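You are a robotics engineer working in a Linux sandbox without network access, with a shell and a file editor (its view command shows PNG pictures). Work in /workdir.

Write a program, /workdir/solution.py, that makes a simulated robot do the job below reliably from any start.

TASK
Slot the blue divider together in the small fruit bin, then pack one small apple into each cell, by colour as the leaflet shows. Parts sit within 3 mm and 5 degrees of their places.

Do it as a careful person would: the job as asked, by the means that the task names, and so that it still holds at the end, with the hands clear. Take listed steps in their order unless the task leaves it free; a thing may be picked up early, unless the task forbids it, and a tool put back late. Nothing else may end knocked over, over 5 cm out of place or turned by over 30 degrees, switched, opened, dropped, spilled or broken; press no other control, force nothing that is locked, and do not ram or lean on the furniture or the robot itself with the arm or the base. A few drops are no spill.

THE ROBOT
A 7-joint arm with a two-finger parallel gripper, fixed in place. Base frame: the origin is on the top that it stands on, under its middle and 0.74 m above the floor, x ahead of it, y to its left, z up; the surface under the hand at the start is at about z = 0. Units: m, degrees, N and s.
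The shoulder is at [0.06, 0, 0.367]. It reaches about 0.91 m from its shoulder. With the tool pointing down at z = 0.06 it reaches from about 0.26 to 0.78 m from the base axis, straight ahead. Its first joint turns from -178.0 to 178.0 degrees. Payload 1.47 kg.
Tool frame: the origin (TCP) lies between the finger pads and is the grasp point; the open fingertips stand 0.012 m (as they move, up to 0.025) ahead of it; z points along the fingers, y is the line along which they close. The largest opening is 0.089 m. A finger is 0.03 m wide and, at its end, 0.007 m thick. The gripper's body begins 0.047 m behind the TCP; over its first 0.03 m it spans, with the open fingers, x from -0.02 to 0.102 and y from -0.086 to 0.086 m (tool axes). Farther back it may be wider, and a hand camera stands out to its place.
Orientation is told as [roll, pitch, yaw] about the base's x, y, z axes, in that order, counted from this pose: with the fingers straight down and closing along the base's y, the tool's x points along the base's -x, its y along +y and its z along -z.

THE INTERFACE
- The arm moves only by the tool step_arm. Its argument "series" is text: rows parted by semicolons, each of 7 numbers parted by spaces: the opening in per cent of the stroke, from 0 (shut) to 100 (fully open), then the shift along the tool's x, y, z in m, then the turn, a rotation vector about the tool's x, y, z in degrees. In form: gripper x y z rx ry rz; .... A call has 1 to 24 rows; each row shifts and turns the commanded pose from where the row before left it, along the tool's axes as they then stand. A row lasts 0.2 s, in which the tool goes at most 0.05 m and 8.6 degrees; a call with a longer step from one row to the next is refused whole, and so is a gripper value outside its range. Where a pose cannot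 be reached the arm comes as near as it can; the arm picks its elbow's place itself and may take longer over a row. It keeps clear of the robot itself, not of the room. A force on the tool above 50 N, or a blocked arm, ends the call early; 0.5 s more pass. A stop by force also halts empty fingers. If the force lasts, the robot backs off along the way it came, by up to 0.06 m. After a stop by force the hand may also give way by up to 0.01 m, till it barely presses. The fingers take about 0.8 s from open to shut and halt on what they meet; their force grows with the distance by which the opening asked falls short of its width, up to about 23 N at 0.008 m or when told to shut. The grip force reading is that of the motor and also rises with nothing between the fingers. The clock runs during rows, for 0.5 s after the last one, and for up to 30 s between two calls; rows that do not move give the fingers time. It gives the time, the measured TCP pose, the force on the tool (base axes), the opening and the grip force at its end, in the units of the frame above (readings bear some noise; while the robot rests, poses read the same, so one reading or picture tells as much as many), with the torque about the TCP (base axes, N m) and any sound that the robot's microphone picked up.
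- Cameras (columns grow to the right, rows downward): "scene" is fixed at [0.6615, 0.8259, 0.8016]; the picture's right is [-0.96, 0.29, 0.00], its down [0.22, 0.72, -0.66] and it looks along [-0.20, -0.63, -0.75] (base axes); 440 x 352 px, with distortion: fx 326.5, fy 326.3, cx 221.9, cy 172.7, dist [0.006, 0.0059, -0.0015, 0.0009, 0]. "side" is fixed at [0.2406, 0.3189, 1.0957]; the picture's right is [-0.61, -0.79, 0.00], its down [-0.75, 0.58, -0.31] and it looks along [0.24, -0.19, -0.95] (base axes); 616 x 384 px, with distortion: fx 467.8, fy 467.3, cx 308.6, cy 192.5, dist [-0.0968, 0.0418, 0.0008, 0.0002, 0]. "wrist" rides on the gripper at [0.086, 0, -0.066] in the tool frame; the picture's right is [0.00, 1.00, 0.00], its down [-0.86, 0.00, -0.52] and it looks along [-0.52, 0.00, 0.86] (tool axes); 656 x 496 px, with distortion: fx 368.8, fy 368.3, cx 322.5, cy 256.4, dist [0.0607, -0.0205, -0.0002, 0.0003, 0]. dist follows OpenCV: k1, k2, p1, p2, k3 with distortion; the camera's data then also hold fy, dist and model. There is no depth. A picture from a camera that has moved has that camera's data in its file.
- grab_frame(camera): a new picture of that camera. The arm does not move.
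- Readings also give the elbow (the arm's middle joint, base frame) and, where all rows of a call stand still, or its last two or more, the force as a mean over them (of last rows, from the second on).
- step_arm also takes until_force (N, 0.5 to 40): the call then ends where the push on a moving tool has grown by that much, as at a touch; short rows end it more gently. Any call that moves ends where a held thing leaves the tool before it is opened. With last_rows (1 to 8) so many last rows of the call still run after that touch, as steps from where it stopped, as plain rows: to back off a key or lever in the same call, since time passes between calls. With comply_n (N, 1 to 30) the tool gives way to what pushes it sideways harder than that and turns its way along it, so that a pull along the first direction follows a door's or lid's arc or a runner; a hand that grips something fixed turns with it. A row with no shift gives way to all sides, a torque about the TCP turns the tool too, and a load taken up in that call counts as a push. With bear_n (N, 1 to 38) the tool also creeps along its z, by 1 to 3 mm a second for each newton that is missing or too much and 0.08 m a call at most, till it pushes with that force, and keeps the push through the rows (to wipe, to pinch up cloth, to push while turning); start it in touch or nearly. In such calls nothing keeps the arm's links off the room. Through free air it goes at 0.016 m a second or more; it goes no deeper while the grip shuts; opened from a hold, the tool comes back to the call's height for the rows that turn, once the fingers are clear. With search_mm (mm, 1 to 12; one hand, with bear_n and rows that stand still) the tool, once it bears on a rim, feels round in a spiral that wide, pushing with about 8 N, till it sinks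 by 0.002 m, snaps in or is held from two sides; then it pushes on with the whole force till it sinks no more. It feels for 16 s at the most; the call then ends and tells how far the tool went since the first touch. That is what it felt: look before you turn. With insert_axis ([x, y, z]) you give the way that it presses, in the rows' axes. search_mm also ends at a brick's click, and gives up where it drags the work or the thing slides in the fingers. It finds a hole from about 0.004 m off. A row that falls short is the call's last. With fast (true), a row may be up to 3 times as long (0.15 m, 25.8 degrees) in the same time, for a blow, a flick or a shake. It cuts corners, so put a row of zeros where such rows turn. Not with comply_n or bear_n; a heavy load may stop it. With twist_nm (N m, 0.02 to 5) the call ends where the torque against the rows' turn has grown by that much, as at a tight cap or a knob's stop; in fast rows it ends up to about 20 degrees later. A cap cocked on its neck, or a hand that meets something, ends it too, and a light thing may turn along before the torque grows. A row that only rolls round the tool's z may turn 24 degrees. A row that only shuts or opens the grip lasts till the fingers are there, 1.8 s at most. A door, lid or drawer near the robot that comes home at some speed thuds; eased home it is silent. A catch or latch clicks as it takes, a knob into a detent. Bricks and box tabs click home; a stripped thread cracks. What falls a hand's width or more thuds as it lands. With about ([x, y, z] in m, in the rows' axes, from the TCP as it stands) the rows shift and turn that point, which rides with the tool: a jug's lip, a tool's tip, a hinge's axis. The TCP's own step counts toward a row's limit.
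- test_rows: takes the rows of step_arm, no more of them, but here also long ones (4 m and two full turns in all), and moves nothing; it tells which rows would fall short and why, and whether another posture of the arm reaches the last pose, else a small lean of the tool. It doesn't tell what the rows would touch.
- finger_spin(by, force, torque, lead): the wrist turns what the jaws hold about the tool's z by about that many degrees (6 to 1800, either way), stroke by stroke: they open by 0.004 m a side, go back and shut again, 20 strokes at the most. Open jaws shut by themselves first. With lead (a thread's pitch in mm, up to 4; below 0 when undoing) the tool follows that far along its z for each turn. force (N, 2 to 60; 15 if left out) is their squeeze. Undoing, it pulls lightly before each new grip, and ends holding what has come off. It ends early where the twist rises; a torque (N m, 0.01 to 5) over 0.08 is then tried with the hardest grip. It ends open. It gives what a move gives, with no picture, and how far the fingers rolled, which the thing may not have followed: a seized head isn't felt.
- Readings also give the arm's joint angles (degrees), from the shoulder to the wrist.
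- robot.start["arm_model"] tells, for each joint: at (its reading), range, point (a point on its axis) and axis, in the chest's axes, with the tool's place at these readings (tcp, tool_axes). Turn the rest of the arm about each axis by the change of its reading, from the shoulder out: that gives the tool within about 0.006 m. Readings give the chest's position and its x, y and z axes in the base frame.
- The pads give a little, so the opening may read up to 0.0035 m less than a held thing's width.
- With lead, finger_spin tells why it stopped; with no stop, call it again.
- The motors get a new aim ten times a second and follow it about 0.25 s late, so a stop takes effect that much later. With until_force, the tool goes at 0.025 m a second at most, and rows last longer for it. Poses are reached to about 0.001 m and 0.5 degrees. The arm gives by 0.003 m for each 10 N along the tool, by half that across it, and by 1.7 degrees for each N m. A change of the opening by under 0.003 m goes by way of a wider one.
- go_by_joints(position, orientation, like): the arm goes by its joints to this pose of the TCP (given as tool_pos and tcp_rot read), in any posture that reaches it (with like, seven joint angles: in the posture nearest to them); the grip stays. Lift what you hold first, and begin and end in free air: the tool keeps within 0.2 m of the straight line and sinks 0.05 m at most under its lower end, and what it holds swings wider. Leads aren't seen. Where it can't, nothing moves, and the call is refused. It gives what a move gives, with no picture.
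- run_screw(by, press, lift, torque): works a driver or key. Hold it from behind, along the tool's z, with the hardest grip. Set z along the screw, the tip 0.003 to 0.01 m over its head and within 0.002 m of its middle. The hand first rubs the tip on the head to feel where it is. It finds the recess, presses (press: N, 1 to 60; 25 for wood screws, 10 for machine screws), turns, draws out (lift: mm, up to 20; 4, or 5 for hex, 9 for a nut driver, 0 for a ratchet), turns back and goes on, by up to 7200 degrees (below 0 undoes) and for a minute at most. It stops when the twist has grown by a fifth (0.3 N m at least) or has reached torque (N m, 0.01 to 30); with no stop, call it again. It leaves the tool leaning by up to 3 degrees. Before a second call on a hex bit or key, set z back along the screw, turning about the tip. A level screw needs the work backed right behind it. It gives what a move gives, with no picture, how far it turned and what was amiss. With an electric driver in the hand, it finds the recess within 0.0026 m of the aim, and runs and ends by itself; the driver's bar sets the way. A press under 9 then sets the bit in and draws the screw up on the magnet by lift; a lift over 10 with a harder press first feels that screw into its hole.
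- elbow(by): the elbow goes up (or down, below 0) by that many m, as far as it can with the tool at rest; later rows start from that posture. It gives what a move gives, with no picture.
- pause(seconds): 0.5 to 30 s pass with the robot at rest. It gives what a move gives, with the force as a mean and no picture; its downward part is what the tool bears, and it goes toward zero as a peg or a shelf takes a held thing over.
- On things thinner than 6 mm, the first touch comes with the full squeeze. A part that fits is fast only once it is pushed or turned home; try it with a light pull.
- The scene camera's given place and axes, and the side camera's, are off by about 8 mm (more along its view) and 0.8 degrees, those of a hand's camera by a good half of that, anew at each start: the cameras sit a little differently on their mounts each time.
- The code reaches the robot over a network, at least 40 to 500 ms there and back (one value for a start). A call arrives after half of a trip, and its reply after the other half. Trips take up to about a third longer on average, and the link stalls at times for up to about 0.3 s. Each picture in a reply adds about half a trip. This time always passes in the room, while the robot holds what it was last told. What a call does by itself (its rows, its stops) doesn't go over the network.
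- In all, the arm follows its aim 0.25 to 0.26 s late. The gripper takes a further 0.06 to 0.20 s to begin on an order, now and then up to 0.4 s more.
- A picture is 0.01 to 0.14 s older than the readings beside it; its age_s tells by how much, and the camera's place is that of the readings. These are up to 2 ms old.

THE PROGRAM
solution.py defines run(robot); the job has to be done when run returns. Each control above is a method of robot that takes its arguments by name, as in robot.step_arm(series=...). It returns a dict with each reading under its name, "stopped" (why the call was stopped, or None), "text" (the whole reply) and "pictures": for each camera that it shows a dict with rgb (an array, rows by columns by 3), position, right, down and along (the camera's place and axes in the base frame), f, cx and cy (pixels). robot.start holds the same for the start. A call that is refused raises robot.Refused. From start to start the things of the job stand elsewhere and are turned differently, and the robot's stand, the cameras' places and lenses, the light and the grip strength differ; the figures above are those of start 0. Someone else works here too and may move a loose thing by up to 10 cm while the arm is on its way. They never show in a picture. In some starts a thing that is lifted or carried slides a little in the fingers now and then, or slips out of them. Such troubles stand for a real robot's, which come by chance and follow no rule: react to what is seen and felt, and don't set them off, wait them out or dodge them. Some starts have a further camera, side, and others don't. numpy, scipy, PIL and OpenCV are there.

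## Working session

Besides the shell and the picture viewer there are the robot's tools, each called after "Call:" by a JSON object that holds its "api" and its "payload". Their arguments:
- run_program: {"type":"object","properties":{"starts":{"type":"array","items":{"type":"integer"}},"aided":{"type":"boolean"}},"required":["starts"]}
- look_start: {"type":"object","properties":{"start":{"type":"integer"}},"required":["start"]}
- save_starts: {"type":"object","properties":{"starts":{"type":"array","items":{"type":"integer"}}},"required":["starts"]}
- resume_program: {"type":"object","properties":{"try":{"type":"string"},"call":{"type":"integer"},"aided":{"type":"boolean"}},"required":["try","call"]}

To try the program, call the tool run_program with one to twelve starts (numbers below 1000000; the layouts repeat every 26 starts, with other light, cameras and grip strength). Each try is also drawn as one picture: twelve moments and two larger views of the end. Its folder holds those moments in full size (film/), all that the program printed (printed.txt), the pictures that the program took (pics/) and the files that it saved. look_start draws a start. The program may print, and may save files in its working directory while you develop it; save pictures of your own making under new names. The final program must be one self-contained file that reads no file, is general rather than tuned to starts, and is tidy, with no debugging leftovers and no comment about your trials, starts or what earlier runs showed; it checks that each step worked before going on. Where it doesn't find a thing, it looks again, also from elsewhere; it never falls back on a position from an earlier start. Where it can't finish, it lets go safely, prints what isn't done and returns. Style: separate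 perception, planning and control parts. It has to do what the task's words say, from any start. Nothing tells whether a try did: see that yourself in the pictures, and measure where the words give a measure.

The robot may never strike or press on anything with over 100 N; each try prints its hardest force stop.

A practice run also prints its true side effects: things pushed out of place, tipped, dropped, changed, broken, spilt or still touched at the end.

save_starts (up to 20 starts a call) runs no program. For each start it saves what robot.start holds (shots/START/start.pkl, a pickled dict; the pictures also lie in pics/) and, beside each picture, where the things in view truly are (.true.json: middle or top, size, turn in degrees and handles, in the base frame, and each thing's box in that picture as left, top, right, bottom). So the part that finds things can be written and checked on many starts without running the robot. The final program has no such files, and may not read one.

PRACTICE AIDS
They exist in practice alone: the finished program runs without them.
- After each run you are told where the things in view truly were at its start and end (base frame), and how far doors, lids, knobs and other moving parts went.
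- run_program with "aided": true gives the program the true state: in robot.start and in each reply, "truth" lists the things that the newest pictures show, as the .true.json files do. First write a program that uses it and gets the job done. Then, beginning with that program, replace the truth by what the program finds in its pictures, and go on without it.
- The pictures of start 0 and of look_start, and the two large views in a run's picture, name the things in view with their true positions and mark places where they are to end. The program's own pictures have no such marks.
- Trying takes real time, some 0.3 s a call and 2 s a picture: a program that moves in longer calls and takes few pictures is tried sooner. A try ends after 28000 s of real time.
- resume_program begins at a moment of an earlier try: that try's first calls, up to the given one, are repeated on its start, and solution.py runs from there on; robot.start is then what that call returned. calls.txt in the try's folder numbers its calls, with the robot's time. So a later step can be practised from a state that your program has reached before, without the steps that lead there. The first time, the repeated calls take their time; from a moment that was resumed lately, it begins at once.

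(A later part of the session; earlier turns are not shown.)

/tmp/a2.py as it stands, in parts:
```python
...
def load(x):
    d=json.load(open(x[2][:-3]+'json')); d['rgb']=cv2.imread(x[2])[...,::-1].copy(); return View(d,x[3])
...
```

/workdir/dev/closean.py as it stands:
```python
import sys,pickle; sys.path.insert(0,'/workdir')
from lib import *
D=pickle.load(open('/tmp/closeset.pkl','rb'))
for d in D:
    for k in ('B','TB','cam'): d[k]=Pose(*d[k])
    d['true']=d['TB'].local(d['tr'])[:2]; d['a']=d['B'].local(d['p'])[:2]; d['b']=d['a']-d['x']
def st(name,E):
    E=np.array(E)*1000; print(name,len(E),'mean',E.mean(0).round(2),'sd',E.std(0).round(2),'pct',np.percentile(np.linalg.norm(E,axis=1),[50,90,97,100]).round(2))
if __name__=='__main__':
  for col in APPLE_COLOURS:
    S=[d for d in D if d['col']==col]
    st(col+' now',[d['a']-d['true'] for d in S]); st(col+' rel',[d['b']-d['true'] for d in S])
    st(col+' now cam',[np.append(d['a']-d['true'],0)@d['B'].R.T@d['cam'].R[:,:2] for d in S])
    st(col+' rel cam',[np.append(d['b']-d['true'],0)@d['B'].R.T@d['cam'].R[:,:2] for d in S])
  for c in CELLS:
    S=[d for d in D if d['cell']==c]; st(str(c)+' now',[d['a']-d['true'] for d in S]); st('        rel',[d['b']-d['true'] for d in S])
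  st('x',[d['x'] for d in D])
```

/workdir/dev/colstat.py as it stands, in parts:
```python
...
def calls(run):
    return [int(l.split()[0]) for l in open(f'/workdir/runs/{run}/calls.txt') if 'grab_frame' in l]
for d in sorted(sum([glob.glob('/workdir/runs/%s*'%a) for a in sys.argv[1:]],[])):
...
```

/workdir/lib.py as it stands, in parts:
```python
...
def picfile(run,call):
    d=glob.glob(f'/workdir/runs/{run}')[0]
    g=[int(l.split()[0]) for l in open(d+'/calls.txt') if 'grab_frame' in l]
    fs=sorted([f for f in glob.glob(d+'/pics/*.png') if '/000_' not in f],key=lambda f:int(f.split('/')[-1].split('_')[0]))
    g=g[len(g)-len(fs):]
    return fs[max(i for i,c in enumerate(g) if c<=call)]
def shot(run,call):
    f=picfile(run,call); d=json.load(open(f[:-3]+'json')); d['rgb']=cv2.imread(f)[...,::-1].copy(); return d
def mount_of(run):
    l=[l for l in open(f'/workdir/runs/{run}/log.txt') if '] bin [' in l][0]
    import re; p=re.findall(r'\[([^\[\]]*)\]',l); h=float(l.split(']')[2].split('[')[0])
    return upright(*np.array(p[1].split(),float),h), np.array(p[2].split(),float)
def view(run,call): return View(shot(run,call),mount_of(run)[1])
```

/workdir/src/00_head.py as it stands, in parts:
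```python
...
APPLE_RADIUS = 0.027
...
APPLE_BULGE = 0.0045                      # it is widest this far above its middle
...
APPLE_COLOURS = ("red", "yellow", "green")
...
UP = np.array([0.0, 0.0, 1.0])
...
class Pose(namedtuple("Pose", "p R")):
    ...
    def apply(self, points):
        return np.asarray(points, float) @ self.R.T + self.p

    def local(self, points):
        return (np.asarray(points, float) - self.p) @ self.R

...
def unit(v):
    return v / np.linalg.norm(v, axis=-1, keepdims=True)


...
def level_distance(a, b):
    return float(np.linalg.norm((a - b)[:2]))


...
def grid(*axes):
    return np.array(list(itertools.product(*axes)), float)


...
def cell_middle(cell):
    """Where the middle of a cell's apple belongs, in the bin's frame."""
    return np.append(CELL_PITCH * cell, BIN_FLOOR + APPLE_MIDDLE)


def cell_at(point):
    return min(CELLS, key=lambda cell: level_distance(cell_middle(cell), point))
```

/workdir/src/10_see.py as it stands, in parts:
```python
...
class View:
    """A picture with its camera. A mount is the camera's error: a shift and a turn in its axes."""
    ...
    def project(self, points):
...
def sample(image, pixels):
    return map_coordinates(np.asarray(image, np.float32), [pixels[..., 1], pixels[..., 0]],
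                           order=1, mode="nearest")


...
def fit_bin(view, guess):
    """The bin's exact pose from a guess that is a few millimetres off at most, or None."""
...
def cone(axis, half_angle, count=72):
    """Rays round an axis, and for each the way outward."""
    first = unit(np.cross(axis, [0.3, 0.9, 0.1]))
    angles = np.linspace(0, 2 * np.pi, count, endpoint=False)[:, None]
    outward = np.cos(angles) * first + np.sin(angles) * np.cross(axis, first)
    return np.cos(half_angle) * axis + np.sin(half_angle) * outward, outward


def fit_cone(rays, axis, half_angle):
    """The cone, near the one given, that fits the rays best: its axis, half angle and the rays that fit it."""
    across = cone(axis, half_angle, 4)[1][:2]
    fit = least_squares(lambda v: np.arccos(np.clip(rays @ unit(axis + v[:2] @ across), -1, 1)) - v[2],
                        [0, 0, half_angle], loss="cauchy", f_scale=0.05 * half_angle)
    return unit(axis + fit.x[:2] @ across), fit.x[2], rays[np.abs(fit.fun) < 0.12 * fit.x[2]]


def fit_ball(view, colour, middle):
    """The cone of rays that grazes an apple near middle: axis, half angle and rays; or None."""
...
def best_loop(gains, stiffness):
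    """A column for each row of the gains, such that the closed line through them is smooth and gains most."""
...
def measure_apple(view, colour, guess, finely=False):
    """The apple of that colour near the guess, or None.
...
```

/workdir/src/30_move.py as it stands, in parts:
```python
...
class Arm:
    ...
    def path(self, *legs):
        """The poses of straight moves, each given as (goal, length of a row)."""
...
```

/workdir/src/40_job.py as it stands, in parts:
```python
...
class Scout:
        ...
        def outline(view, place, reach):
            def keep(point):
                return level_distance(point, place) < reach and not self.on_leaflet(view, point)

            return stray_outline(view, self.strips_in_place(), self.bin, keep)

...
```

View /tmp/m.png

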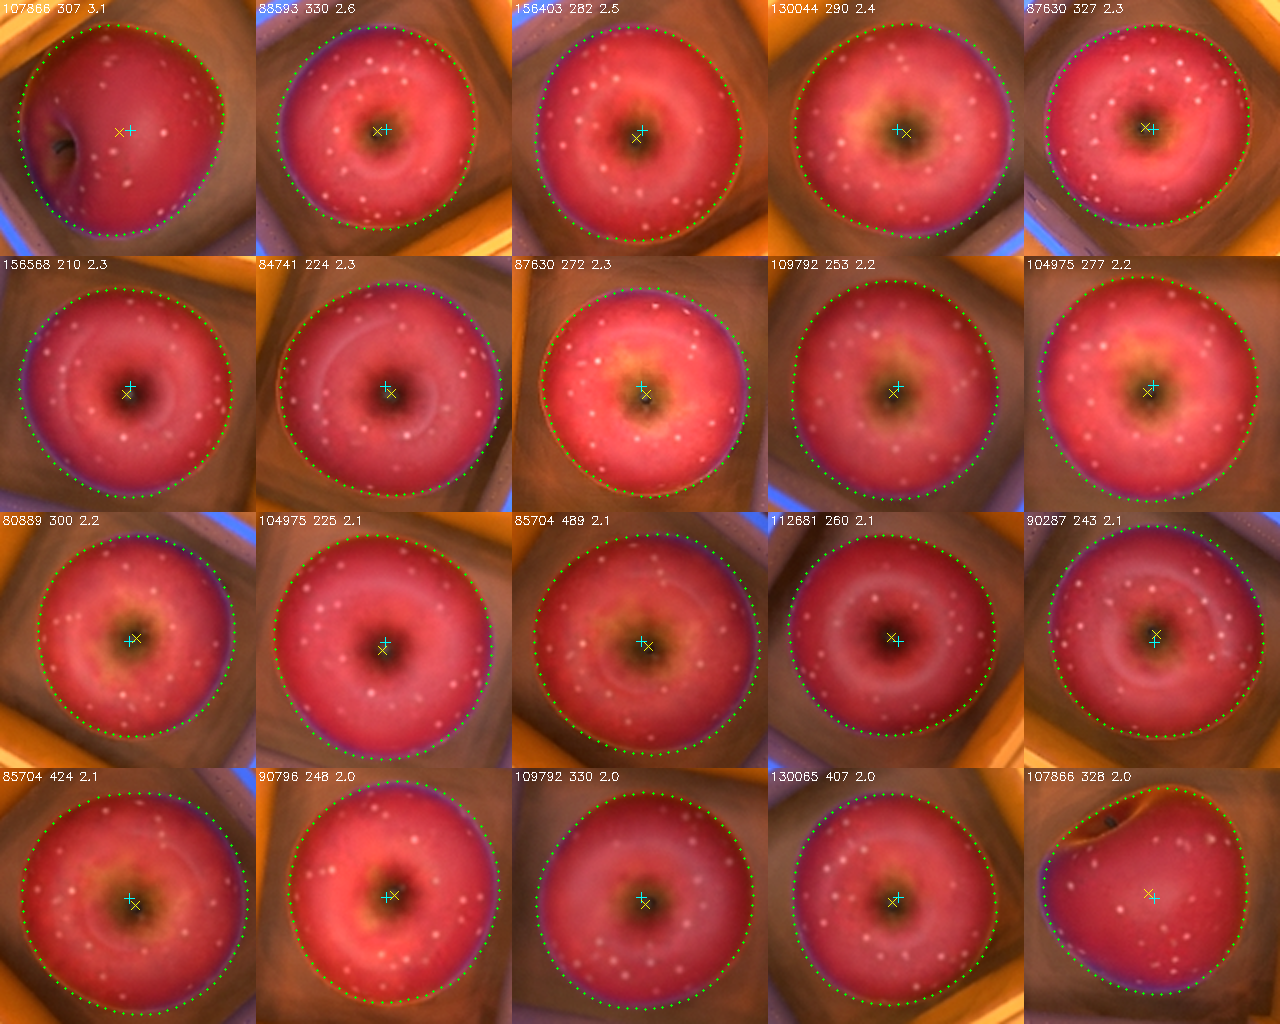

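```bash
cd /workdir && cat > /tmp/t3.py <<'EOF'
import sys; sys.path.insert(0,'/workdir'); sys.path.insert(0,'/workdir/dev')
from closean import *
last={};first={};cnt=Counter()
for d in D:
    k=d['run'],d['cell']; last[k]=d; first.setdefault(k,d); cnt[k]+=1
cm=lambda d:cell_middle(d['cell'])[:2]
for col in APPLE_COLOURS:
    st(col+' first true',[d['true']-cm(d) for d in first.values() if d['col']==col])
    st(col+' first meas',[d['a']-cm(d) for d in first.values() if d['col']==col])
    st(col+' first rel ',[d['b']-cm(d) for d in first.values() if d['col']==col])
    st(col+' last true ',[d['true']-cm(d) for d in last.values() if d['col']==col])
    st(col+' again true',[d['true']-cm(d) for d in D if d['col']==col and first[d['run'],d['cell']] is not d])
    X=np.array([d['b']-cm(d) for d in D if d['col']==col]);Y=np.array([d['true']-cm(d) for d in D if d['col']==col])
    k=np.linalg.norm(X,axis=1)<.005
    print('  slope',(X[k]*Y[k]).sum()/(X[k]**2).sum())
print(Counter(cnt.values()))
R=[d for d in D if d['col']=='red']
st('red outward',[(d['b']-d['true'])*d['cell'] for d in R]); st('red true outward',[(d['true']-cm(d))*d['cell'] for d in R])
EOF
python3 /tmp/t3.py
```

```text
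red first true 132 mean [-0.06  0.36] sd [1.42 1.58] pct [1.55 2.78 4.93 7.64]
red first meas 132 mean [-0.13 -0.05] sd [1.31 1.4 ] pct [ 1.08  2.31  4.95 10.34]
red first rel  132 mean [-0.15  0.01] sd [1.3  1.46] pct [ 1.14  2.33  5.14 10.59]
red last true  132 mean [0.03 0.24] sd [1.04 1.06] pct [1.3  2.16 2.73 3.28]
red again true 88 mean [-0.39  0.25] sd [1.61 1.49] pct [1.49 3.4  3.96 5.1 ]
  slope 0.9424811477433241
yellow first true 132 mean [0.11 0.05] sd [1.18 1.45] pct [1.14 2.64 4.98 7.04]
yellow first meas 132 mean [0.12 0.03] sd [1.14 1.29] pct [0.93 2.07 5.34 7.22]
yellow first rel  132 mean [0.05 0.06] sd [1.14 1.26] pct [0.89 2.34 5.09 7.26]
yellow last true  132 mean [ 0.04 -0.01] sd [0.8  0.95] pct [0.98 1.83 2.62 3.17]
yellow again true 60 mean [ 0.29 -0.41] sd [1.12 1.18] pct [1.27 2.7  3.19 3.67]
  slope 0.9963819602994256
green first true 33 mean [-0.46  0.14] sd [1.28 1.42] pct [1.39 2.82 4.7  5.3 ]
green first meas 33 mean [-0.26  0.38] sd [1.29 1.39] pct [1.28 2.81 4.48 5.54]
green first rel  33 mean [-0.27  0.49] sd [1.18 1.42] pct [1.26 2.9  4.68 5.67]
green last true  33 mean [-0.01  0.03] sd [0.85 0.84] pct [1.   1.95 2.15 2.5 ]
green again true 19 mean [0.25 0.15] sd [0.94 1.  ] pct [1.   2.17 2.54 2.58]
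  slope 0.9303439528372975
Counter({1: 192, 2: 76, 3: 18, 4: 5, 6: 2, 5: 2, 17: 1, 7: 1})
red outward 220 mean [-0.32 -0.32] sd [0.95 0.86] pct [1.2  1.98 2.29 3.14]
red true outward 220 mean [ 0.23 -0.12] sd [1.5  1.57] pct [1.52 3.35 4.62 7.64]
```

```bash
cd /workdir && cat > /tmp/t4.py <<'EOF'
import sys; sys.path.insert(0,'/workdir'); sys.path.insert(0,'/workdir/dev')
from closean import *
F=[]
for d in D:
    if d['run']=='037_start107866' and d['cell']==(1,1): continue
    v=view(d['run'],d['call']); B=d['B']; g=B.apply(cell_middle(d['cell']))
    a=measure_apple(v,d['col'],g,True)
    ball=fit_ball(v,d['col'],g+APPLE_BULGE*UP)
    coarse=measure_apple(v,d['col'],g)
    O=a.outline@B.R[:2,:2]; th=np.arctan2(O[:,1],O[:,0]); r=np.hypot(*O.T)
    A=np.column_stack([np.ones_like(th)]+[f(k*th) for k in (1,2,3,4) for f in (np.cos,np.sin)]); c=np.linalg.lstsq(A,r,rcond=None)[0]
    ax=np.arctan2(c[4],c[3])/2; U=np.array([[np.cos(ax),np.sin(ax)],[-np.sin(ax),np.cos(ax)]]); s=O@U.T; box=((s.max(0)+s.min(0))/2)@U
    G=grid(*[np.linspace(-.01,.01,41)]*2,[0.017]); G=G[np.hypot(G[:,0],G[:,1])<.01]
    val=sample(v.smooth[...,0],v.project(a.middle+G@B.R.T)); w=np.maximum(np.percentile(val,20)-val,0); pit=(w@G[:,:2])/w.sum()
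    ray=unit(a.middle-v.camera.p)@B.R
    F.append(dict(col=d['col'],res=d['true']-d['b'],res0=d['true']-d['a'],h1=c[1:3],box=box,pit=pit,slant=ray[:2]*.003,cell=np.array(d['cell'])*.001,down=(v.camera.R[:,1]@B.R)[:2]*.001,coarse=((coarse.middle-a.middle)@B.R)[:2] if coarse else np.zeros(2),x=d['x'],amp=(np.hypot(c[3],c[4]),np.hypot(c[5],c[6]),c[0]),run=d['run'],ax=U,c=c))
pickle.dump(F,open('/tmp/F.pkl','wb'))
for col in APPLE_COLOURS:
    S=[f for f in F if f['col']==col and np.linalg.norm(f['pit'])<.005]; y=np.concatenate([f['res'] for f in S]); print(col,len(S),'sd',1000*np.sqrt((y**2).mean()),'amp',1000*np.mean([f['amp'] for f in S],0))
    names=['h1','box','pit','slant','cell','down','coarse','x']
    for ns in [[n] for n in names]+[names]:
        X=np.column_stack([np.concatenate([f[n] for f in S]) for n in ns]); k=np.linalg.lstsq(X,y,rcond=None)[0]; print('  ',ns,k.round(2),'size',(1000*X.std(0)).round(2),'->',(1000*np.sqrt(((y-X@k)**2).mean())).round(3))
EOF
python3 /tmp/t4.py
```

```text
red 213 sd 0.9547606128812302 amp [ 0.5342  0.2622 26.6547]
   ['h1'] [4.43] size [0.07] -> 0.897
   ['box'] [1.49] size [0.24] -> 0.883
   ['pit'] [-0.27] size [0.58] -> 0.941
   ['slant'] [-4.23] size [0.05] -> 0.929
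   ['cell'] [0.32] size [1.] -> 0.899
   ['down'] [-0.49] size [0.66] -> 0.893
   ['coarse'] [-0.29] size [0.69] -> 0.933
   ['x'] [-0.55] size [0.28] -> 0.942
   ['h1', 'box', 'pit', 'slant', 'cell', 'down', 'coarse', 'x'] [ 3.61  0.74 -0.44  3.87  0.44 -0.3   0.01  0.03] size [0.07 0.24 0.58 0.05 1.   0.66 0.69 0.28] -> 0.742
yellow 192 sd 0.6248671403006724 amp [ 0.5295  0.2739 27.3954]
   ['h1'] [0.03] size [0.15] -> 0.625
   ['box'] [-0.49] size [0.3] -> 0.607
   ['pit'] [-0.02] size [0.36] -> 0.625
   ['slant'] [-0.38] size [0.11] -> 0.623
   ['cell'] [-0.14] size [0.71] -> 0.616
   ['down'] [-0.01] size [0.67] -> 0.625
   ['coarse'] [-0.12] size [0.5] -> 0.622
   ['x'] [0.37] size [0.26] -> 0.618
   ['h1', 'box', 'pit', 'slant', 'cell', 'down', 'coarse', 'x'] [ 1.   -0.99 -0.32 -0.19 -0.27 -0.04  0.29  0.66] size [0.15 0.3  0.36 0.11 0.71 0.67 0.5  0.26] -> 0.563
green 52 sd 0.6138653712530782 amp [ 0.5227  0.2639 27.2716]
   ['h1'] [-0.48] size [0.18] -> 0.608
   ['box'] [-0.72] size [0.26] -> 0.582
   ['pit'] [0.13] size [0.55] -> 0.609
   ['slant'] [0.49] size [0.13] -> 0.61
   ['cell'] [0.] size [0.] -> 0.614
   ['down'] [0.05] size [0.65] -> 0.613
   ['coarse'] [0.89] size [0.26] -> 0.558
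   ['x'] [0.49] size [0.27] -> 0.599
   ['h1', 'box', 'pit', 'slant', 'cell', 'down', 'coarse', 'x'] [ 6.27 -1.53 -0.44  6.21  0.   -0.11  1.15  0.74] size [0.18 0.26 0.55 0.13 0.   0.65 0.26 0.27] -> 0.497
```

```bash
cd /workdir && cat > /tmp/t5.py <<'EOF'
import sys; sys.path.insert(0,'/workdir'); sys.path.insert(0,'/workdir/dev')
from closean import *
from scipy.ndimage import maximum_filter1d, uniform_filter1d, gaussian_filter1d
from multiprocessing import Pool
import os
def prep(d):
    v=view(d['run'],d['call']); B=d['B']; g=B.apply(cell_middle(d['cell']))
    ball=fit_ball(v,d['col'],g+APPLE_BULGE*UP); axis=ball[0]; half=max(ball[1],APPLE_RADIUS/np.linalg.norm(g-v.camera.p))
    angles=np.arange(0.7*half,1.3*half,0.5/v.focal[0])
    rays=np.stack([cone(axis,a,288)[0] for a in angles],1); px=v.project(v.camera.p+rays)
    T=lambda im:np.stack([sample(im[...,k],px) for k in range(3)],-1).astype(np.float32)
    return dict(axis=axis,half=half,rays=rays[1::4].astype(np.float32),raw=T(v.rgb),smooth=T(v.smooth)[1::4],eye=v.camera.p,z=g[2],col=d['col'],true=B.apply(np.append(d['true']+d['x'],0))[:2])
S=[d for d in D if not(d['run']=='037_start107866' and d['cell']==(1,1))]
if not os.path.exists('/tmp/P.pkl'):
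    with Pool(2) as p: pickle.dump(p.map(prep,S),open('/tmp/P.pkl','wb'))
P=pickle.load(open('/tmp/P.pkl','rb'))
def ev(a):
    src,w,knee,stiff,bonus,pen=a; E={c:[] for c in APPLE_COLOURS}; R={c:[] for c in APPLE_COLOURS}
    for p in P:
        t=np.log((p['smooth'] if src=='s' else uniform_filter1d(p['raw'],5,axis=0,mode='wrap')[1::4])+12)
        st=np.linalg.norm(t[:,2*w:]-t[:,:-2*w],axis=-1); g=st/(st+knee)
        if pen: 
            out=np.pad(g,((0,0),(0,10)),mode='edge'); g=g-pen*np.mean([out[:,k:k+g.shape[1]] for k in range(2*w,2*w+4)],0)
        g=g+bonus*np.arange(g.shape[1])
        line=best_loop(g,stiff); rays=p['rays'][:,w:-w][np.arange(72),line].astype(float)
        ax,h,_=fit_cone(unit(rays),p['axis'],p['half']); dist=(p['z']+APPLE_BULGE-p['eye'][2])/ax[2]
        E[p['col']].append((p['eye']+dist*ax)[:2]-p['true']); R[p['col']].append(dist*np.sin(h))
    return a,' | '.join('%s sd %.3f p97 %.2f max %.2f r %.2f'%(c[0],1000*np.sqrt(np.mean(np.square(E[c]))),*1000*np.percentile(np.linalg.norm(E[c],axis=1),[97,100]),1000*np.mean(R[c])) for c in APPLE_COLOURS)
if __name__=='__main__':
  with Pool(2) as p:
    for r in p.imap(ev,eval(sys.argv[1])): print(*r,flush=True)
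EOF
rm -f /tmp/P.pkl; time python3 /tmp/t5.py "[('s',2,.25,.04,0,0),('s',2,.25,.04,0,.5),('s',2,.25,.04,0,1),('s',2,.1,.04,0,.5),('s',2,.1,.04,0,1),('r',2,.25,.04,0,0),('r',1,.1,.04,0,0),('r',1,.1,.04,0,.5),('r',1,.1,.04,0,1),('r',2,.1,.04,0,1),('r',2,.1,.04,0,.6),('r',1,.05,.04,0,1)]"
```

```text
('s', 2, 0.25, 0.04, 0, 0) r sd 0.958 p97 2.24 max 2.68 r 26.92 | y sd 0.626 p97 1.49 max 1.81 r 27.69 | g sd 0.609 p97 1.62 max 2.42 r 27.58
('s', 2, 0.25, 0.04, 0, 0.5) r sd 0.995 p97 2.34 max 2.78 r 27.33 | y sd 0.624 p97 1.44 max 1.85 r 27.87 | g sd 0.609 p97 1.65 max 2.34 r 27.79
('s', 2, 0.25, 0.04, 0, 1) r sd 0.981 p97 2.28 max 2.68 r 27.55 | y sd 0.622 p97 1.46 max 1.85 r 27.96 | g sd 0.613 p97 1.67 max 2.33 r 27.90
('s', 2, 0.1, 0.04, 0, 0.5) r sd 0.991 p97 2.30 max 2.66 r 27.50 | y sd 0.622 p97 1.46 max 1.76 r 27.98 | g sd 0.618 p97 1.65 max 2.36 r 27.91
('s', 2, 0.1, 0.04, 0, 1) r sd 0.960 p97 2.20 max 2.72 r 27.76 | y sd 0.629 p97 1.48 max 1.83 r 28.09 | g sd 0.623 p97 1.66 max 2.34 r 28.04
('r', 2, 0.25, 0.04, 0, 0) r sd 0.937 p97 2.18 max 2.55 r 26.95 | y sd 0.626 p97 1.47 max 1.88 r 27.64 | g sd 0.611 p97 1.61 max 2.48 r 27.53
('r', 1, 0.1, 0.04, 0, 0) r sd 0.934 p97 2.16 max 2.50 r 26.97 | y sd 0.626 p97 1.49 max 1.78 r 27.65 | g sd 0.604 p97 1.61 max 2.38 r 27.51
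('r', 1, 0.1, 0.04, 0, 0.5) r sd 0.980 p97 2.31 max 2.65 r 27.40 | y sd 0.622 p97 1.42 max 1.76 r 27.86 | g sd 0.614 p97 1.63 max 2.42 r 27.75
('r', 1, 0.1, 0.04, 0, 1) r sd 0.955 p97 2.19 max 2.63 r 27.66 | y sd 0.642 p97 1.54 max 1.89 r 28.00 | g sd 0.623 p97 1.63 max 2.41 r 27.88
('r', 2, 0.1, 0.04, 0, 1) r sd 0.934 p97 2.18 max 2.66 r 27.67 | y sd 0.639 p97 1.50 max 1.82 r 27.91 | g sd 0.626 p97 1.61 max 2.41 r 27.86
('r', 2, 0.1, 0.04, 0, 0.6) r sd 0.962 p97 2.25 max 2.59 r 27.51 | y sd 0.631 p97 1.46 max 1.80 r 27.85 | g sd 0.620 p97 1.62 max 2.36 r 27.78
('r', 1, 0.05, 0.04, 0, 1) r sd 0.933 p97 2.19 max 2.44 r 27.84 | y sd 0.662 p97 1.60 max 1.91 r 28.12 | g sd 0.627 p97 1.59 max 2.43 r 27.98
real	0m30.963s
user	0m57.759s
sys	0m1.347s
```

```bash
cd /workdir && cat > /tmp/t6.py <<'EOF'
import sys; sys.path.insert(0,'/workdir')
from lib import *
run='040_start156568'
B,m=mount_of('041_start156568')
cs=[int(l.split()[0]) for l in open(f'/workdir/runs/{run}/calls.txt') if 'grab_frame' in l]
ims=[]
for c in cs:
    if c<170: continue
    v=View(shot(run,c),m)
    z=v.camera.p[2]
    if level_distance(v.camera.p,B.p)<0.06 and 0.33<z<0.38:
        nb=fit_bin(v,B); B=nb or B
        continue
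    cell=cell_at(B.local(v.camera.p))
    if level_distance(B.local(v.camera.p),cell_middle(cell))<0.045 and 0.21<z<0.24:
        col=['green','yellow','red'][abs(cell[0])+abs(cell[1])]
        a=measure_apple(v,col,B.apply(cell_middle(cell)),True)
        if a:
            print(c,cell,(1000*(B.local(a.middle)-cell_middle(cell))[:2]).round(1),B.p.round(4),round(B.heading,2))
            if cell==(1,1):
                p=v.project(B.apply(cell_middle(cell)+APPLE_BULGE*UP)); o=p.astype(int)-90
                im=cv2.resize(np.clip(v.rgb[o[1]:o[1]+180,o[0]:o[0]+180]*1.5,0,255).astype(np.uint8),None,fx=2,fy=2); cv2.drawMarker(im,(180,180),(0,255,255),0,10); cv2.putText(im,str(c),(3,14),0,.5,(255,255,255)); ims.append(im)
ims=ims[:6]; ims+=[ims[0]*0]*(6-len(ims))
cv2.imwrite('/tmp/m.png',np.vstack([np.hstack(ims[:3]),np.hstack(ims[3:6])])[...,::-1])
EOF
python3 /tmp/t6.py
```

```text
201 (-1, -1) [ 0.5 -0.2] [ 0.3268  0.3285 -0.    ] 80.02
229 (-1, 1) [-1.1 -2.1] [ 0.3264  0.3285 -0.    ] 80.01
252 (-1, 1) [-0.9 -2.3] [ 0.3265  0.3285 -0.    ] 80.02
273 (-1, 1) [-1.3 -0.4] [ 0.3268  0.3284 -0.    ] 80.01
299 (1, -1) [-1.2 -0.3] [ 0.3266  0.3283 -0.    ] 80.02
320 (1, 1) [-1.2 -1.4] [ 0.3267  0.3283 -0.    ] 80.01
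341 (1, 1) [ 0.7 -2.3] [ 0.3269  0.3285 -0.    ] 80.0
359 (1, 1) [-1.9  0.2] [ 0.3267  0.3285 -0.    ] 79.99
383 (1, 1) [-0.1 -3. ] [ 0.3265  0.3286 -0.    ] 80.0
403 (1, 1) [-3.1 -0.4] [ 0.3267  0.3285 -0.    ] 80.01
422 (1, 1) [ 1.  -2.7] [ 0.3267  0.3285 -0.    ] 80.01
449 (-1, 0) [ 0.1 -2.1] [ 0.3266  0.3283 -0.    ] 79.98
451 (1, 1) [ 1.8 -2.5] [ 0.3266  0.3283 -0.    ] 79.98
471 (-1, 0) [0.2 0.1] [ 0.3265  0.3285 -0.    ] 79.99
473 (1, 1) [ 1.1 -2.7] [ 0.3265  0.3285 -0.    ] 79.99
496 (0, -1) [ 0.3 -0.1] [ 0.3266  0.3284 -0.    ] 80.0
499 (1, 1) [ 1.1 -2.7] [ 0.3266  0.3284 -0.    ] 80.0
525 (0, 1) [-1.5 -1.5] [ 0.3267  0.3285 -0.    ] 79.99
527 (1, 1) [ 0.9 -2.6] [ 0.3267  0.3285 -0.    ] 79.99
545 (0, 1) [-0.2 -0.4] [ 0.3268  0.3286 -0.    ] 79.99
547 (1, 1) [ 0.9 -2.4] [ 0.3268  0.3286 -0.    ] 79.99
558 (1, -1) [-1.6 -1.1] [ 0.3268  0.3286 -0.    ] 79.99
573 (1, 0) [-0.6 -0.4] [ 0.3268  0.3286 -0.    ] 80.0
575 (1, 1) [ 1.5 -2.5] [ 0.3268  0.3286 -0.    ] 80.0
599 (1, 1) [ 0.9 -2.8] [ 0.3266  0.3286 -0.    ] 80.01
601 (0, 0) [ 0.  -0.6] [ 0.3266  0.3286 -0.    ] 80.01
```

View /tmp/m.png

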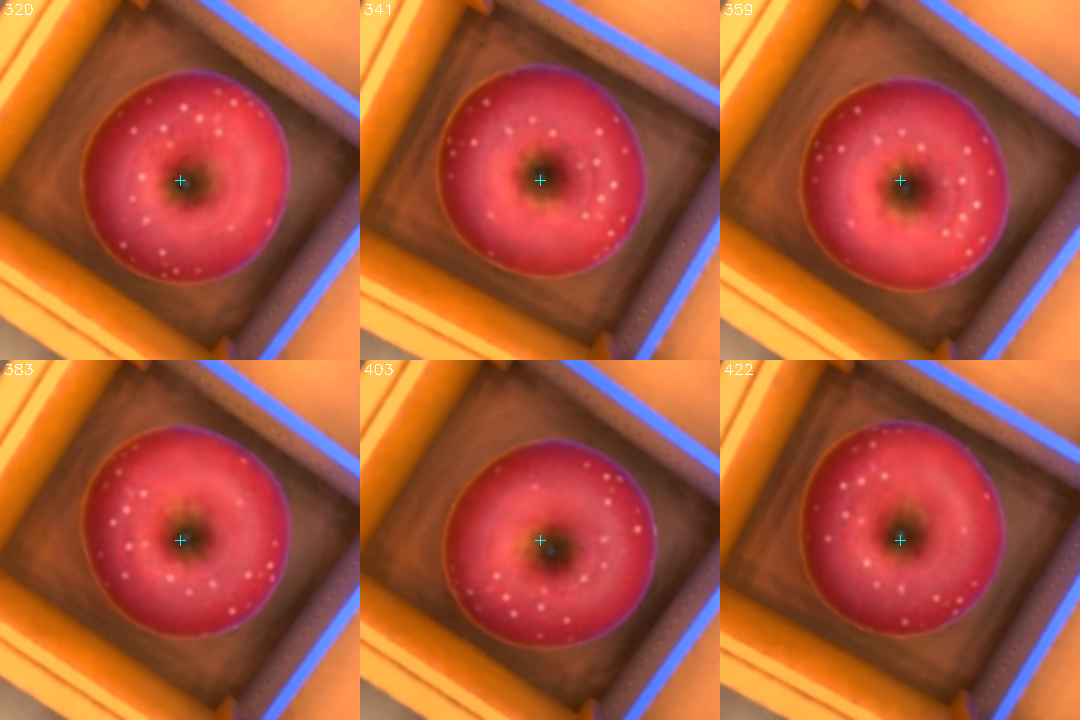

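```bash
cd /workdir && cat > /tmp/t7.py <<'EOF'
import sys; sys.path.insert(0,'/workdir'); sys.path.insert(0,'/workdir/dev')
from closean import *
import re
runs={}
sd={}
for d in D:
    if d['run'] not in sd: sd[d['run']]=[(int(a),(int(b),int(c))) for a,b,c in re.findall(r'\[(\d+) \d+s\] set down \((.*?), (.*?)\)',open(f"/workdir/runs/{d['run']}/log.txt").read())]
    prev=[s for s in sd[d['run']] if s[0]<d['call']][-1]
    if prev[1]==d['cell']: runs.setdefault(d['run'],[]).append((d['cell'],(d['a']-cell_middle(d['cell'])[:2])*1000,(d['true']-cell_middle(d['cell'])[:2])*1000))
for w,prior,lim in [(0,1e9,4),(1,1,4),(1,2,4),(1,4,4),(.5,1,4),(.3,1,4),(.3,.5,4),(.15,1,4),(.5,2,4),(.3,1,6),(.3,1,3)]:
    E=[];T=[];A=[]
    for r,L in runs.items():
        for i,(c,e,t) in enumerate(L):
            H=[(1 if h[0]==c else w,h[1]) for h in L[:i] if np.linalg.norm(h[1])<lim]
            k=sum(a*b for a,b in H)/(sum(a for a,b in H)+prior)
            if np.linalg.norm(e)<4: E.append(e-k); T.append(t-k); A.append(any(h[0]==c for h in L[:i]))
    E,T,A=map(np.array,(E,T,A)); f=lambda X:np.sqrt((X**2).mean()).round(3)
    print(w,prior,lim,'meas',f(E[~A]),f(E[A]),'true',f(T[~A]),f(T[A]),'>1.5',(np.linalg.norm(E,axis=1)>1.5).mean().round(2),len(E),A.sum())
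EOF
python3 /tmp/t7.py
```

```text
0 1000000000.0 4 meas 0.941 1.021 true 1.144 1.259 >1.5 0.26 422 140
1 1 4 meas 0.978 1.043 true 1.159 1.281 >1.5 0.28 422 140
1 2 4 meas 0.964 1.018 true 1.149 1.26 >1.5 0.27 422 140
1 4 4 meas 0.951 1.003 true 1.141 1.245 >1.5 0.26 422 140
0.5 1 4 meas 0.964 1.03 true 1.149 1.269 >1.5 0.27 422 140
0.3 1 4 meas 0.954 1.027 true 1.143 1.266 >1.5 0.27 422 140
0.3 0.5 4 meas 0.968 1.063 true 1.152 1.298 >1.5 0.29 422 140
0.15 1 4 meas 0.944 1.033 true 1.137 1.27 >1.5 0.27 422 140
0.5 2 4 meas 0.951 1.004 true 1.141 1.246 >1.5 0.26 422 140
0.3 1 6 meas 0.966 1.073 true 1.146 1.305 >1.5 0.29 422 140
0.3 1 3 meas 0.953 0.997 true 1.144 1.247 >1.5 0.27 422 140
```

```bash
cd /workdir && cat dev/resume.py; cat dev/drop.py; cat mk.sh; cat ed.py; sed -n 66,82p runs/040_start156403/calls.txt; sed -n '/^def stray_outline/,/^def slot_is_filled/p' src/10_see.py
```

```text
# ---- dev harness: carry on from a state in which a strip has fallen ----
_build = Job.build_divider
_all_slots = list(SLOTS)


def _build_on(self):
    self.scout.inspect_bin()
    done = [s for s in _all_slots if any("divider" in t["name"] and np.linalg.norm(t["centre"] - (self.scout.bin @ s.pose).p) < 0.004 for t in _state["truth"])]
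    SLOTS[:] = [s for s in _all_slots if not any(s is d for d in done)][:1]
    self.scout.filled_slots = done
    self.scout.strip_left_at = _left_at[0]
    note("resume with", len(done), "done")
    _build(self)


def _fit_stray(outlines, kind, _f=fit_stray_strip):
    s = _f(outlines, kind)
    if s:
        t = min((t for t in _state["truth"] if kind in t["name"]), key=lambda t: np.linalg.norm(t["centre"] - s.pose.p))
        note("  stray truth", t["centre"], t["yaw"], t["tilt"], "err", 1000 * s.pose.local(t["centre"]), "roll", roll_of(s.pose))
    return s


fit_stray_strip = _fit_stray
Job.build_divider = _build_on
Job.pack_apples = lambda *a: None
_run3, _left_at = run, []


def run(robot):
    _state["calls"] = CALL
    robot.start["pictures"].setdefault("scene", robot.grab_frame(camera="scene")["pictures"]["scene"]); _state["calls"] += 1
    _left_at.append(np.array(robot.start["tool_pos"]) * [1, 1, 0] + BIN_RIM / 2 * UP)
    _run3(robot)


_find = Scout.find_strip


def _find_strip(self, kind):
    if not self.rack_slots and not _left_at[1:]:
        _left_at.append(1)
        rack = [t for t in _state["all"] if t["name"] == "strip rack"]
        if rack:
            r = upright(*rack[0]["centre"][:2], 0.03, rack[0]["yaw"])
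            self.rack_slots = [r @ upright(x, 0, 0, 90) for x in (-0.081, -0.027, 0.027, 0.081)]
            self.racked_strips(self.look_at(r.p, 0.42))
    return _find(self, kind)


Scout.find_strip = _find_strip

# ---- dev harness: let go of the n-th load on purpose, to practise the recovery ----
_plan = {}
_travel = Scout.travel
_pick = Job.pick_up


def _pick_up(self, thing, *a):
    _pick(self, thing, *a)
    _plan[thing] = _plan.get(thing, 0) + 1
    _plan["armed"] = (thing, _plan[thing]) in _plan["drops"] and _plan["drops"][thing, _plan[thing]]


def _drop_travel(self, goal):
    if self.load and _plan.get("armed"):
        share, _plan["armed"] = _plan["armed"], False
        poses = self.planner.route(self.arm.aim, goal, round(self.arm.width, 3), self.load.points)
        self.arm.follow(poses[:max(1, int(round(share * len(poses))))])
        note("!! DROP at", self.arm.pose.p, "share", share)
        self.arm.grip(self.arm.width + 0.012)
        self.arm.grip(0)
        raise Setback("the arm stopped: dropped on purpose")
    _travel(self, goal)


Scout.travel, Job.pick_up = _drop_travel, _pick_up
_run2 = run


def run(robot):
    rng = np.random.default_rng(int(abs(robot.start["pictures"]["scene"]["position"][0]) * 1e6) + SEED)
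    _plan["drops"] = DROPS(rng)
    note("drops", _plan["drops"])
    _run2(robot)
#!/bin/bash
cd /workdir; cat src/[0-8]*.py src/90_dev.py > solution.py; python3 -m py_compile solution.py
H,S,P,M,J=['/workdir/src/%s.py'%x for x in('00_head','10_see','20_plan','30_move','40_job')]
def sub(f,a,b,n=1):
    s=open(f).read(); assert s.count(a)>=1,(f,a)
    assert n==0 or s.count(a)==1,('ambiguous',f,a)
    open(f,'w').write(s.replace(a,b))
def between(f,a,b,new):
    """replace from the start of a up to the start of b"""
    s=open(f).read(); assert s.count(a)==1,(f,a,s.count(a)); i=s.index(a); j=s.index(b,i+1) if b else len(s)
    open(f,'w').write(s[:i]+new+s[j:])
66 111.0 s step_arm
67 112.0 s step_arm
68 113.0 s step_arm
69 113.1 s grab_frame
70 115.9 s step_arm
71 117.5 s step_arm
72 120.9 s step_arm
73 121.9 s step_arm
74 122.7 s step_arm
75 125.6 s step_arm
76 125.7 s grab_frame
77 128.8 s step_arm
78 128.9 s grab_frame
79 130.9 s step_arm
80 131.0 s grab_frame
81 132.8 s step_arm
82 132.9 s grab_frame
def stray_outline(view, known, bin_pose, keep):
    """The outline of the blue that the known strips do not account for, at the places kept; or None."""
    def pixels_of(points):
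        return np.round(view.project(points.reshape(-1, 3))).astype(np.int32)

    covered = view.plate.astype(np.uint8)
    for strip in known:
        slab = strip.pose.apply(strip_face(strip.kind)[:, None] * 1.03 + grid([0], 0.006 * SIDES, [0]))
        cv2.fillConvexPoly(covered, cv2.convexHull(pixels_of(slab)), 1)
    patches = [pixels for pixels in blue_patches(view, covered) if keep(view.on_level(pixels.mean(0), BIN_RIM / 2)[0])]
    if not patches:
        return None
    rim = np.array([[-1, -1], [-1, 1], [1, 1], [1, -1]])
    cv2.fillPoly(covered, [pixels_of(bin_pose.apply(np.column_stack([rim * half, [BIN_RIM] * 4])))
                           for half in (BIN_INNER, BIN_OUTER)], 1)
    large = [pixels for pixels in patches if len(pixels) > 0.12 * len(patches[0])]
    return blue_outline(view, np.vstack(large), covered)


def stray_place(outline):
    """The rough middle and heading of the strip that an outline may show."""
    ends = outline.view.on_level(outline.extremes, BIN_RIM / 2)
    along = main_axis(ends)
    return upright(*(ends[(ends @ along).argmin()] + ends[(ends @ along).argmax()]) / 2, bearing(along))


def fit_stray_strip(outlines, kind):
    """The strip, in any pose, that the outlines from several views show; or None.

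    Its frame is so chosen that its top edge leans or lies towards -y.
    """
    def pose_of(v):
        return Pose(v[:3], turn("z", v[3]) @ turn("y", v[4]) @ turn("x", v[5]))

    note("  known", [round(outline.known.mean(), 2) for outline in outlines])
    if max(outline.known.mean() for outline in outlines) < 0.3:
        return None
    rough = stray_place(outlines[0])
    guesses = [np.array([*rough.p, rough.heading, 0, roll]) for roll in (30, 90, 150)]
    strip, errors = fit_strip(outlines, kind, pose_of, guesses, [0.001, 0.001, 0.002, 0.5, 1, 3])
    note("  stray fit", kind, strip.pose.p, round(strip.pose.heading, 1), "pitch", round(-57.3 * strip.pose.R[2, 0], 1), "roll", round(roll_of(strip.pose), 1), np.percentile(errors, [50, 80, 100]) * 1000)
    if np.percentile(errors, 80) > 0.002 or not -0.003 < strip.pose.p[2] < 0.1:
        return None
    pose = max((strip.pose @ rolled(over) for over in (0, 180)),
               key=lambda pose: sum(notch_contrast(outline.view, Strip(kind, pose)) for outline in outlines))
    return Strip(kind, pose @ upright(0, 0, 0, 180 * (roll_of(pose) < 0)), True)


def strip_is_there(view, strip):
    """Whether a close view shows the strip's top edge where it is thought to be, and its far end if in sight."""
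    def edge(along, across):
        return strip.pose.apply(grid(near_side * np.array(along), across, [STRIP_HEIGHT / 2]))

    near_side = np.sign(strip.pose.local(view.camera.p)[0])
    for past_end in (-0.012, 0.008):
        pixels = view.project(edge([-STRIP_LENGTH[strip.kind] / 2 - past_end], np.linspace(-0.005, 0.005, 11)))
        if view.inside(pixels, 2).all() and not sample(view.plate, pixels).any():
            if sample(view.mask("bluish"), pixels).any() != (past_end < 0):
                return False
    shares = [view.share("blue", edge(np.linspace(0, 0.075, 30), [across])) or 0.0
              for across in (-0.007, -0.002, 0, 0.002, 0.007)]
    return max(shares[1:4]) > 0.8 and min(shares[::4]) < 0.3


def strip_is_gone(view, strip):
    """Whether the view shows the strip's place, but not the strip."""
    share = view.share("bluish", strip.pose.apply(grid(np.linspace(-0.1, 0.1, 21), [0], [STRIP_HEIGHT / 4])))
    return share is not None and share < 0.2


def slot_is_filled(view, bin_pose, slot):
```

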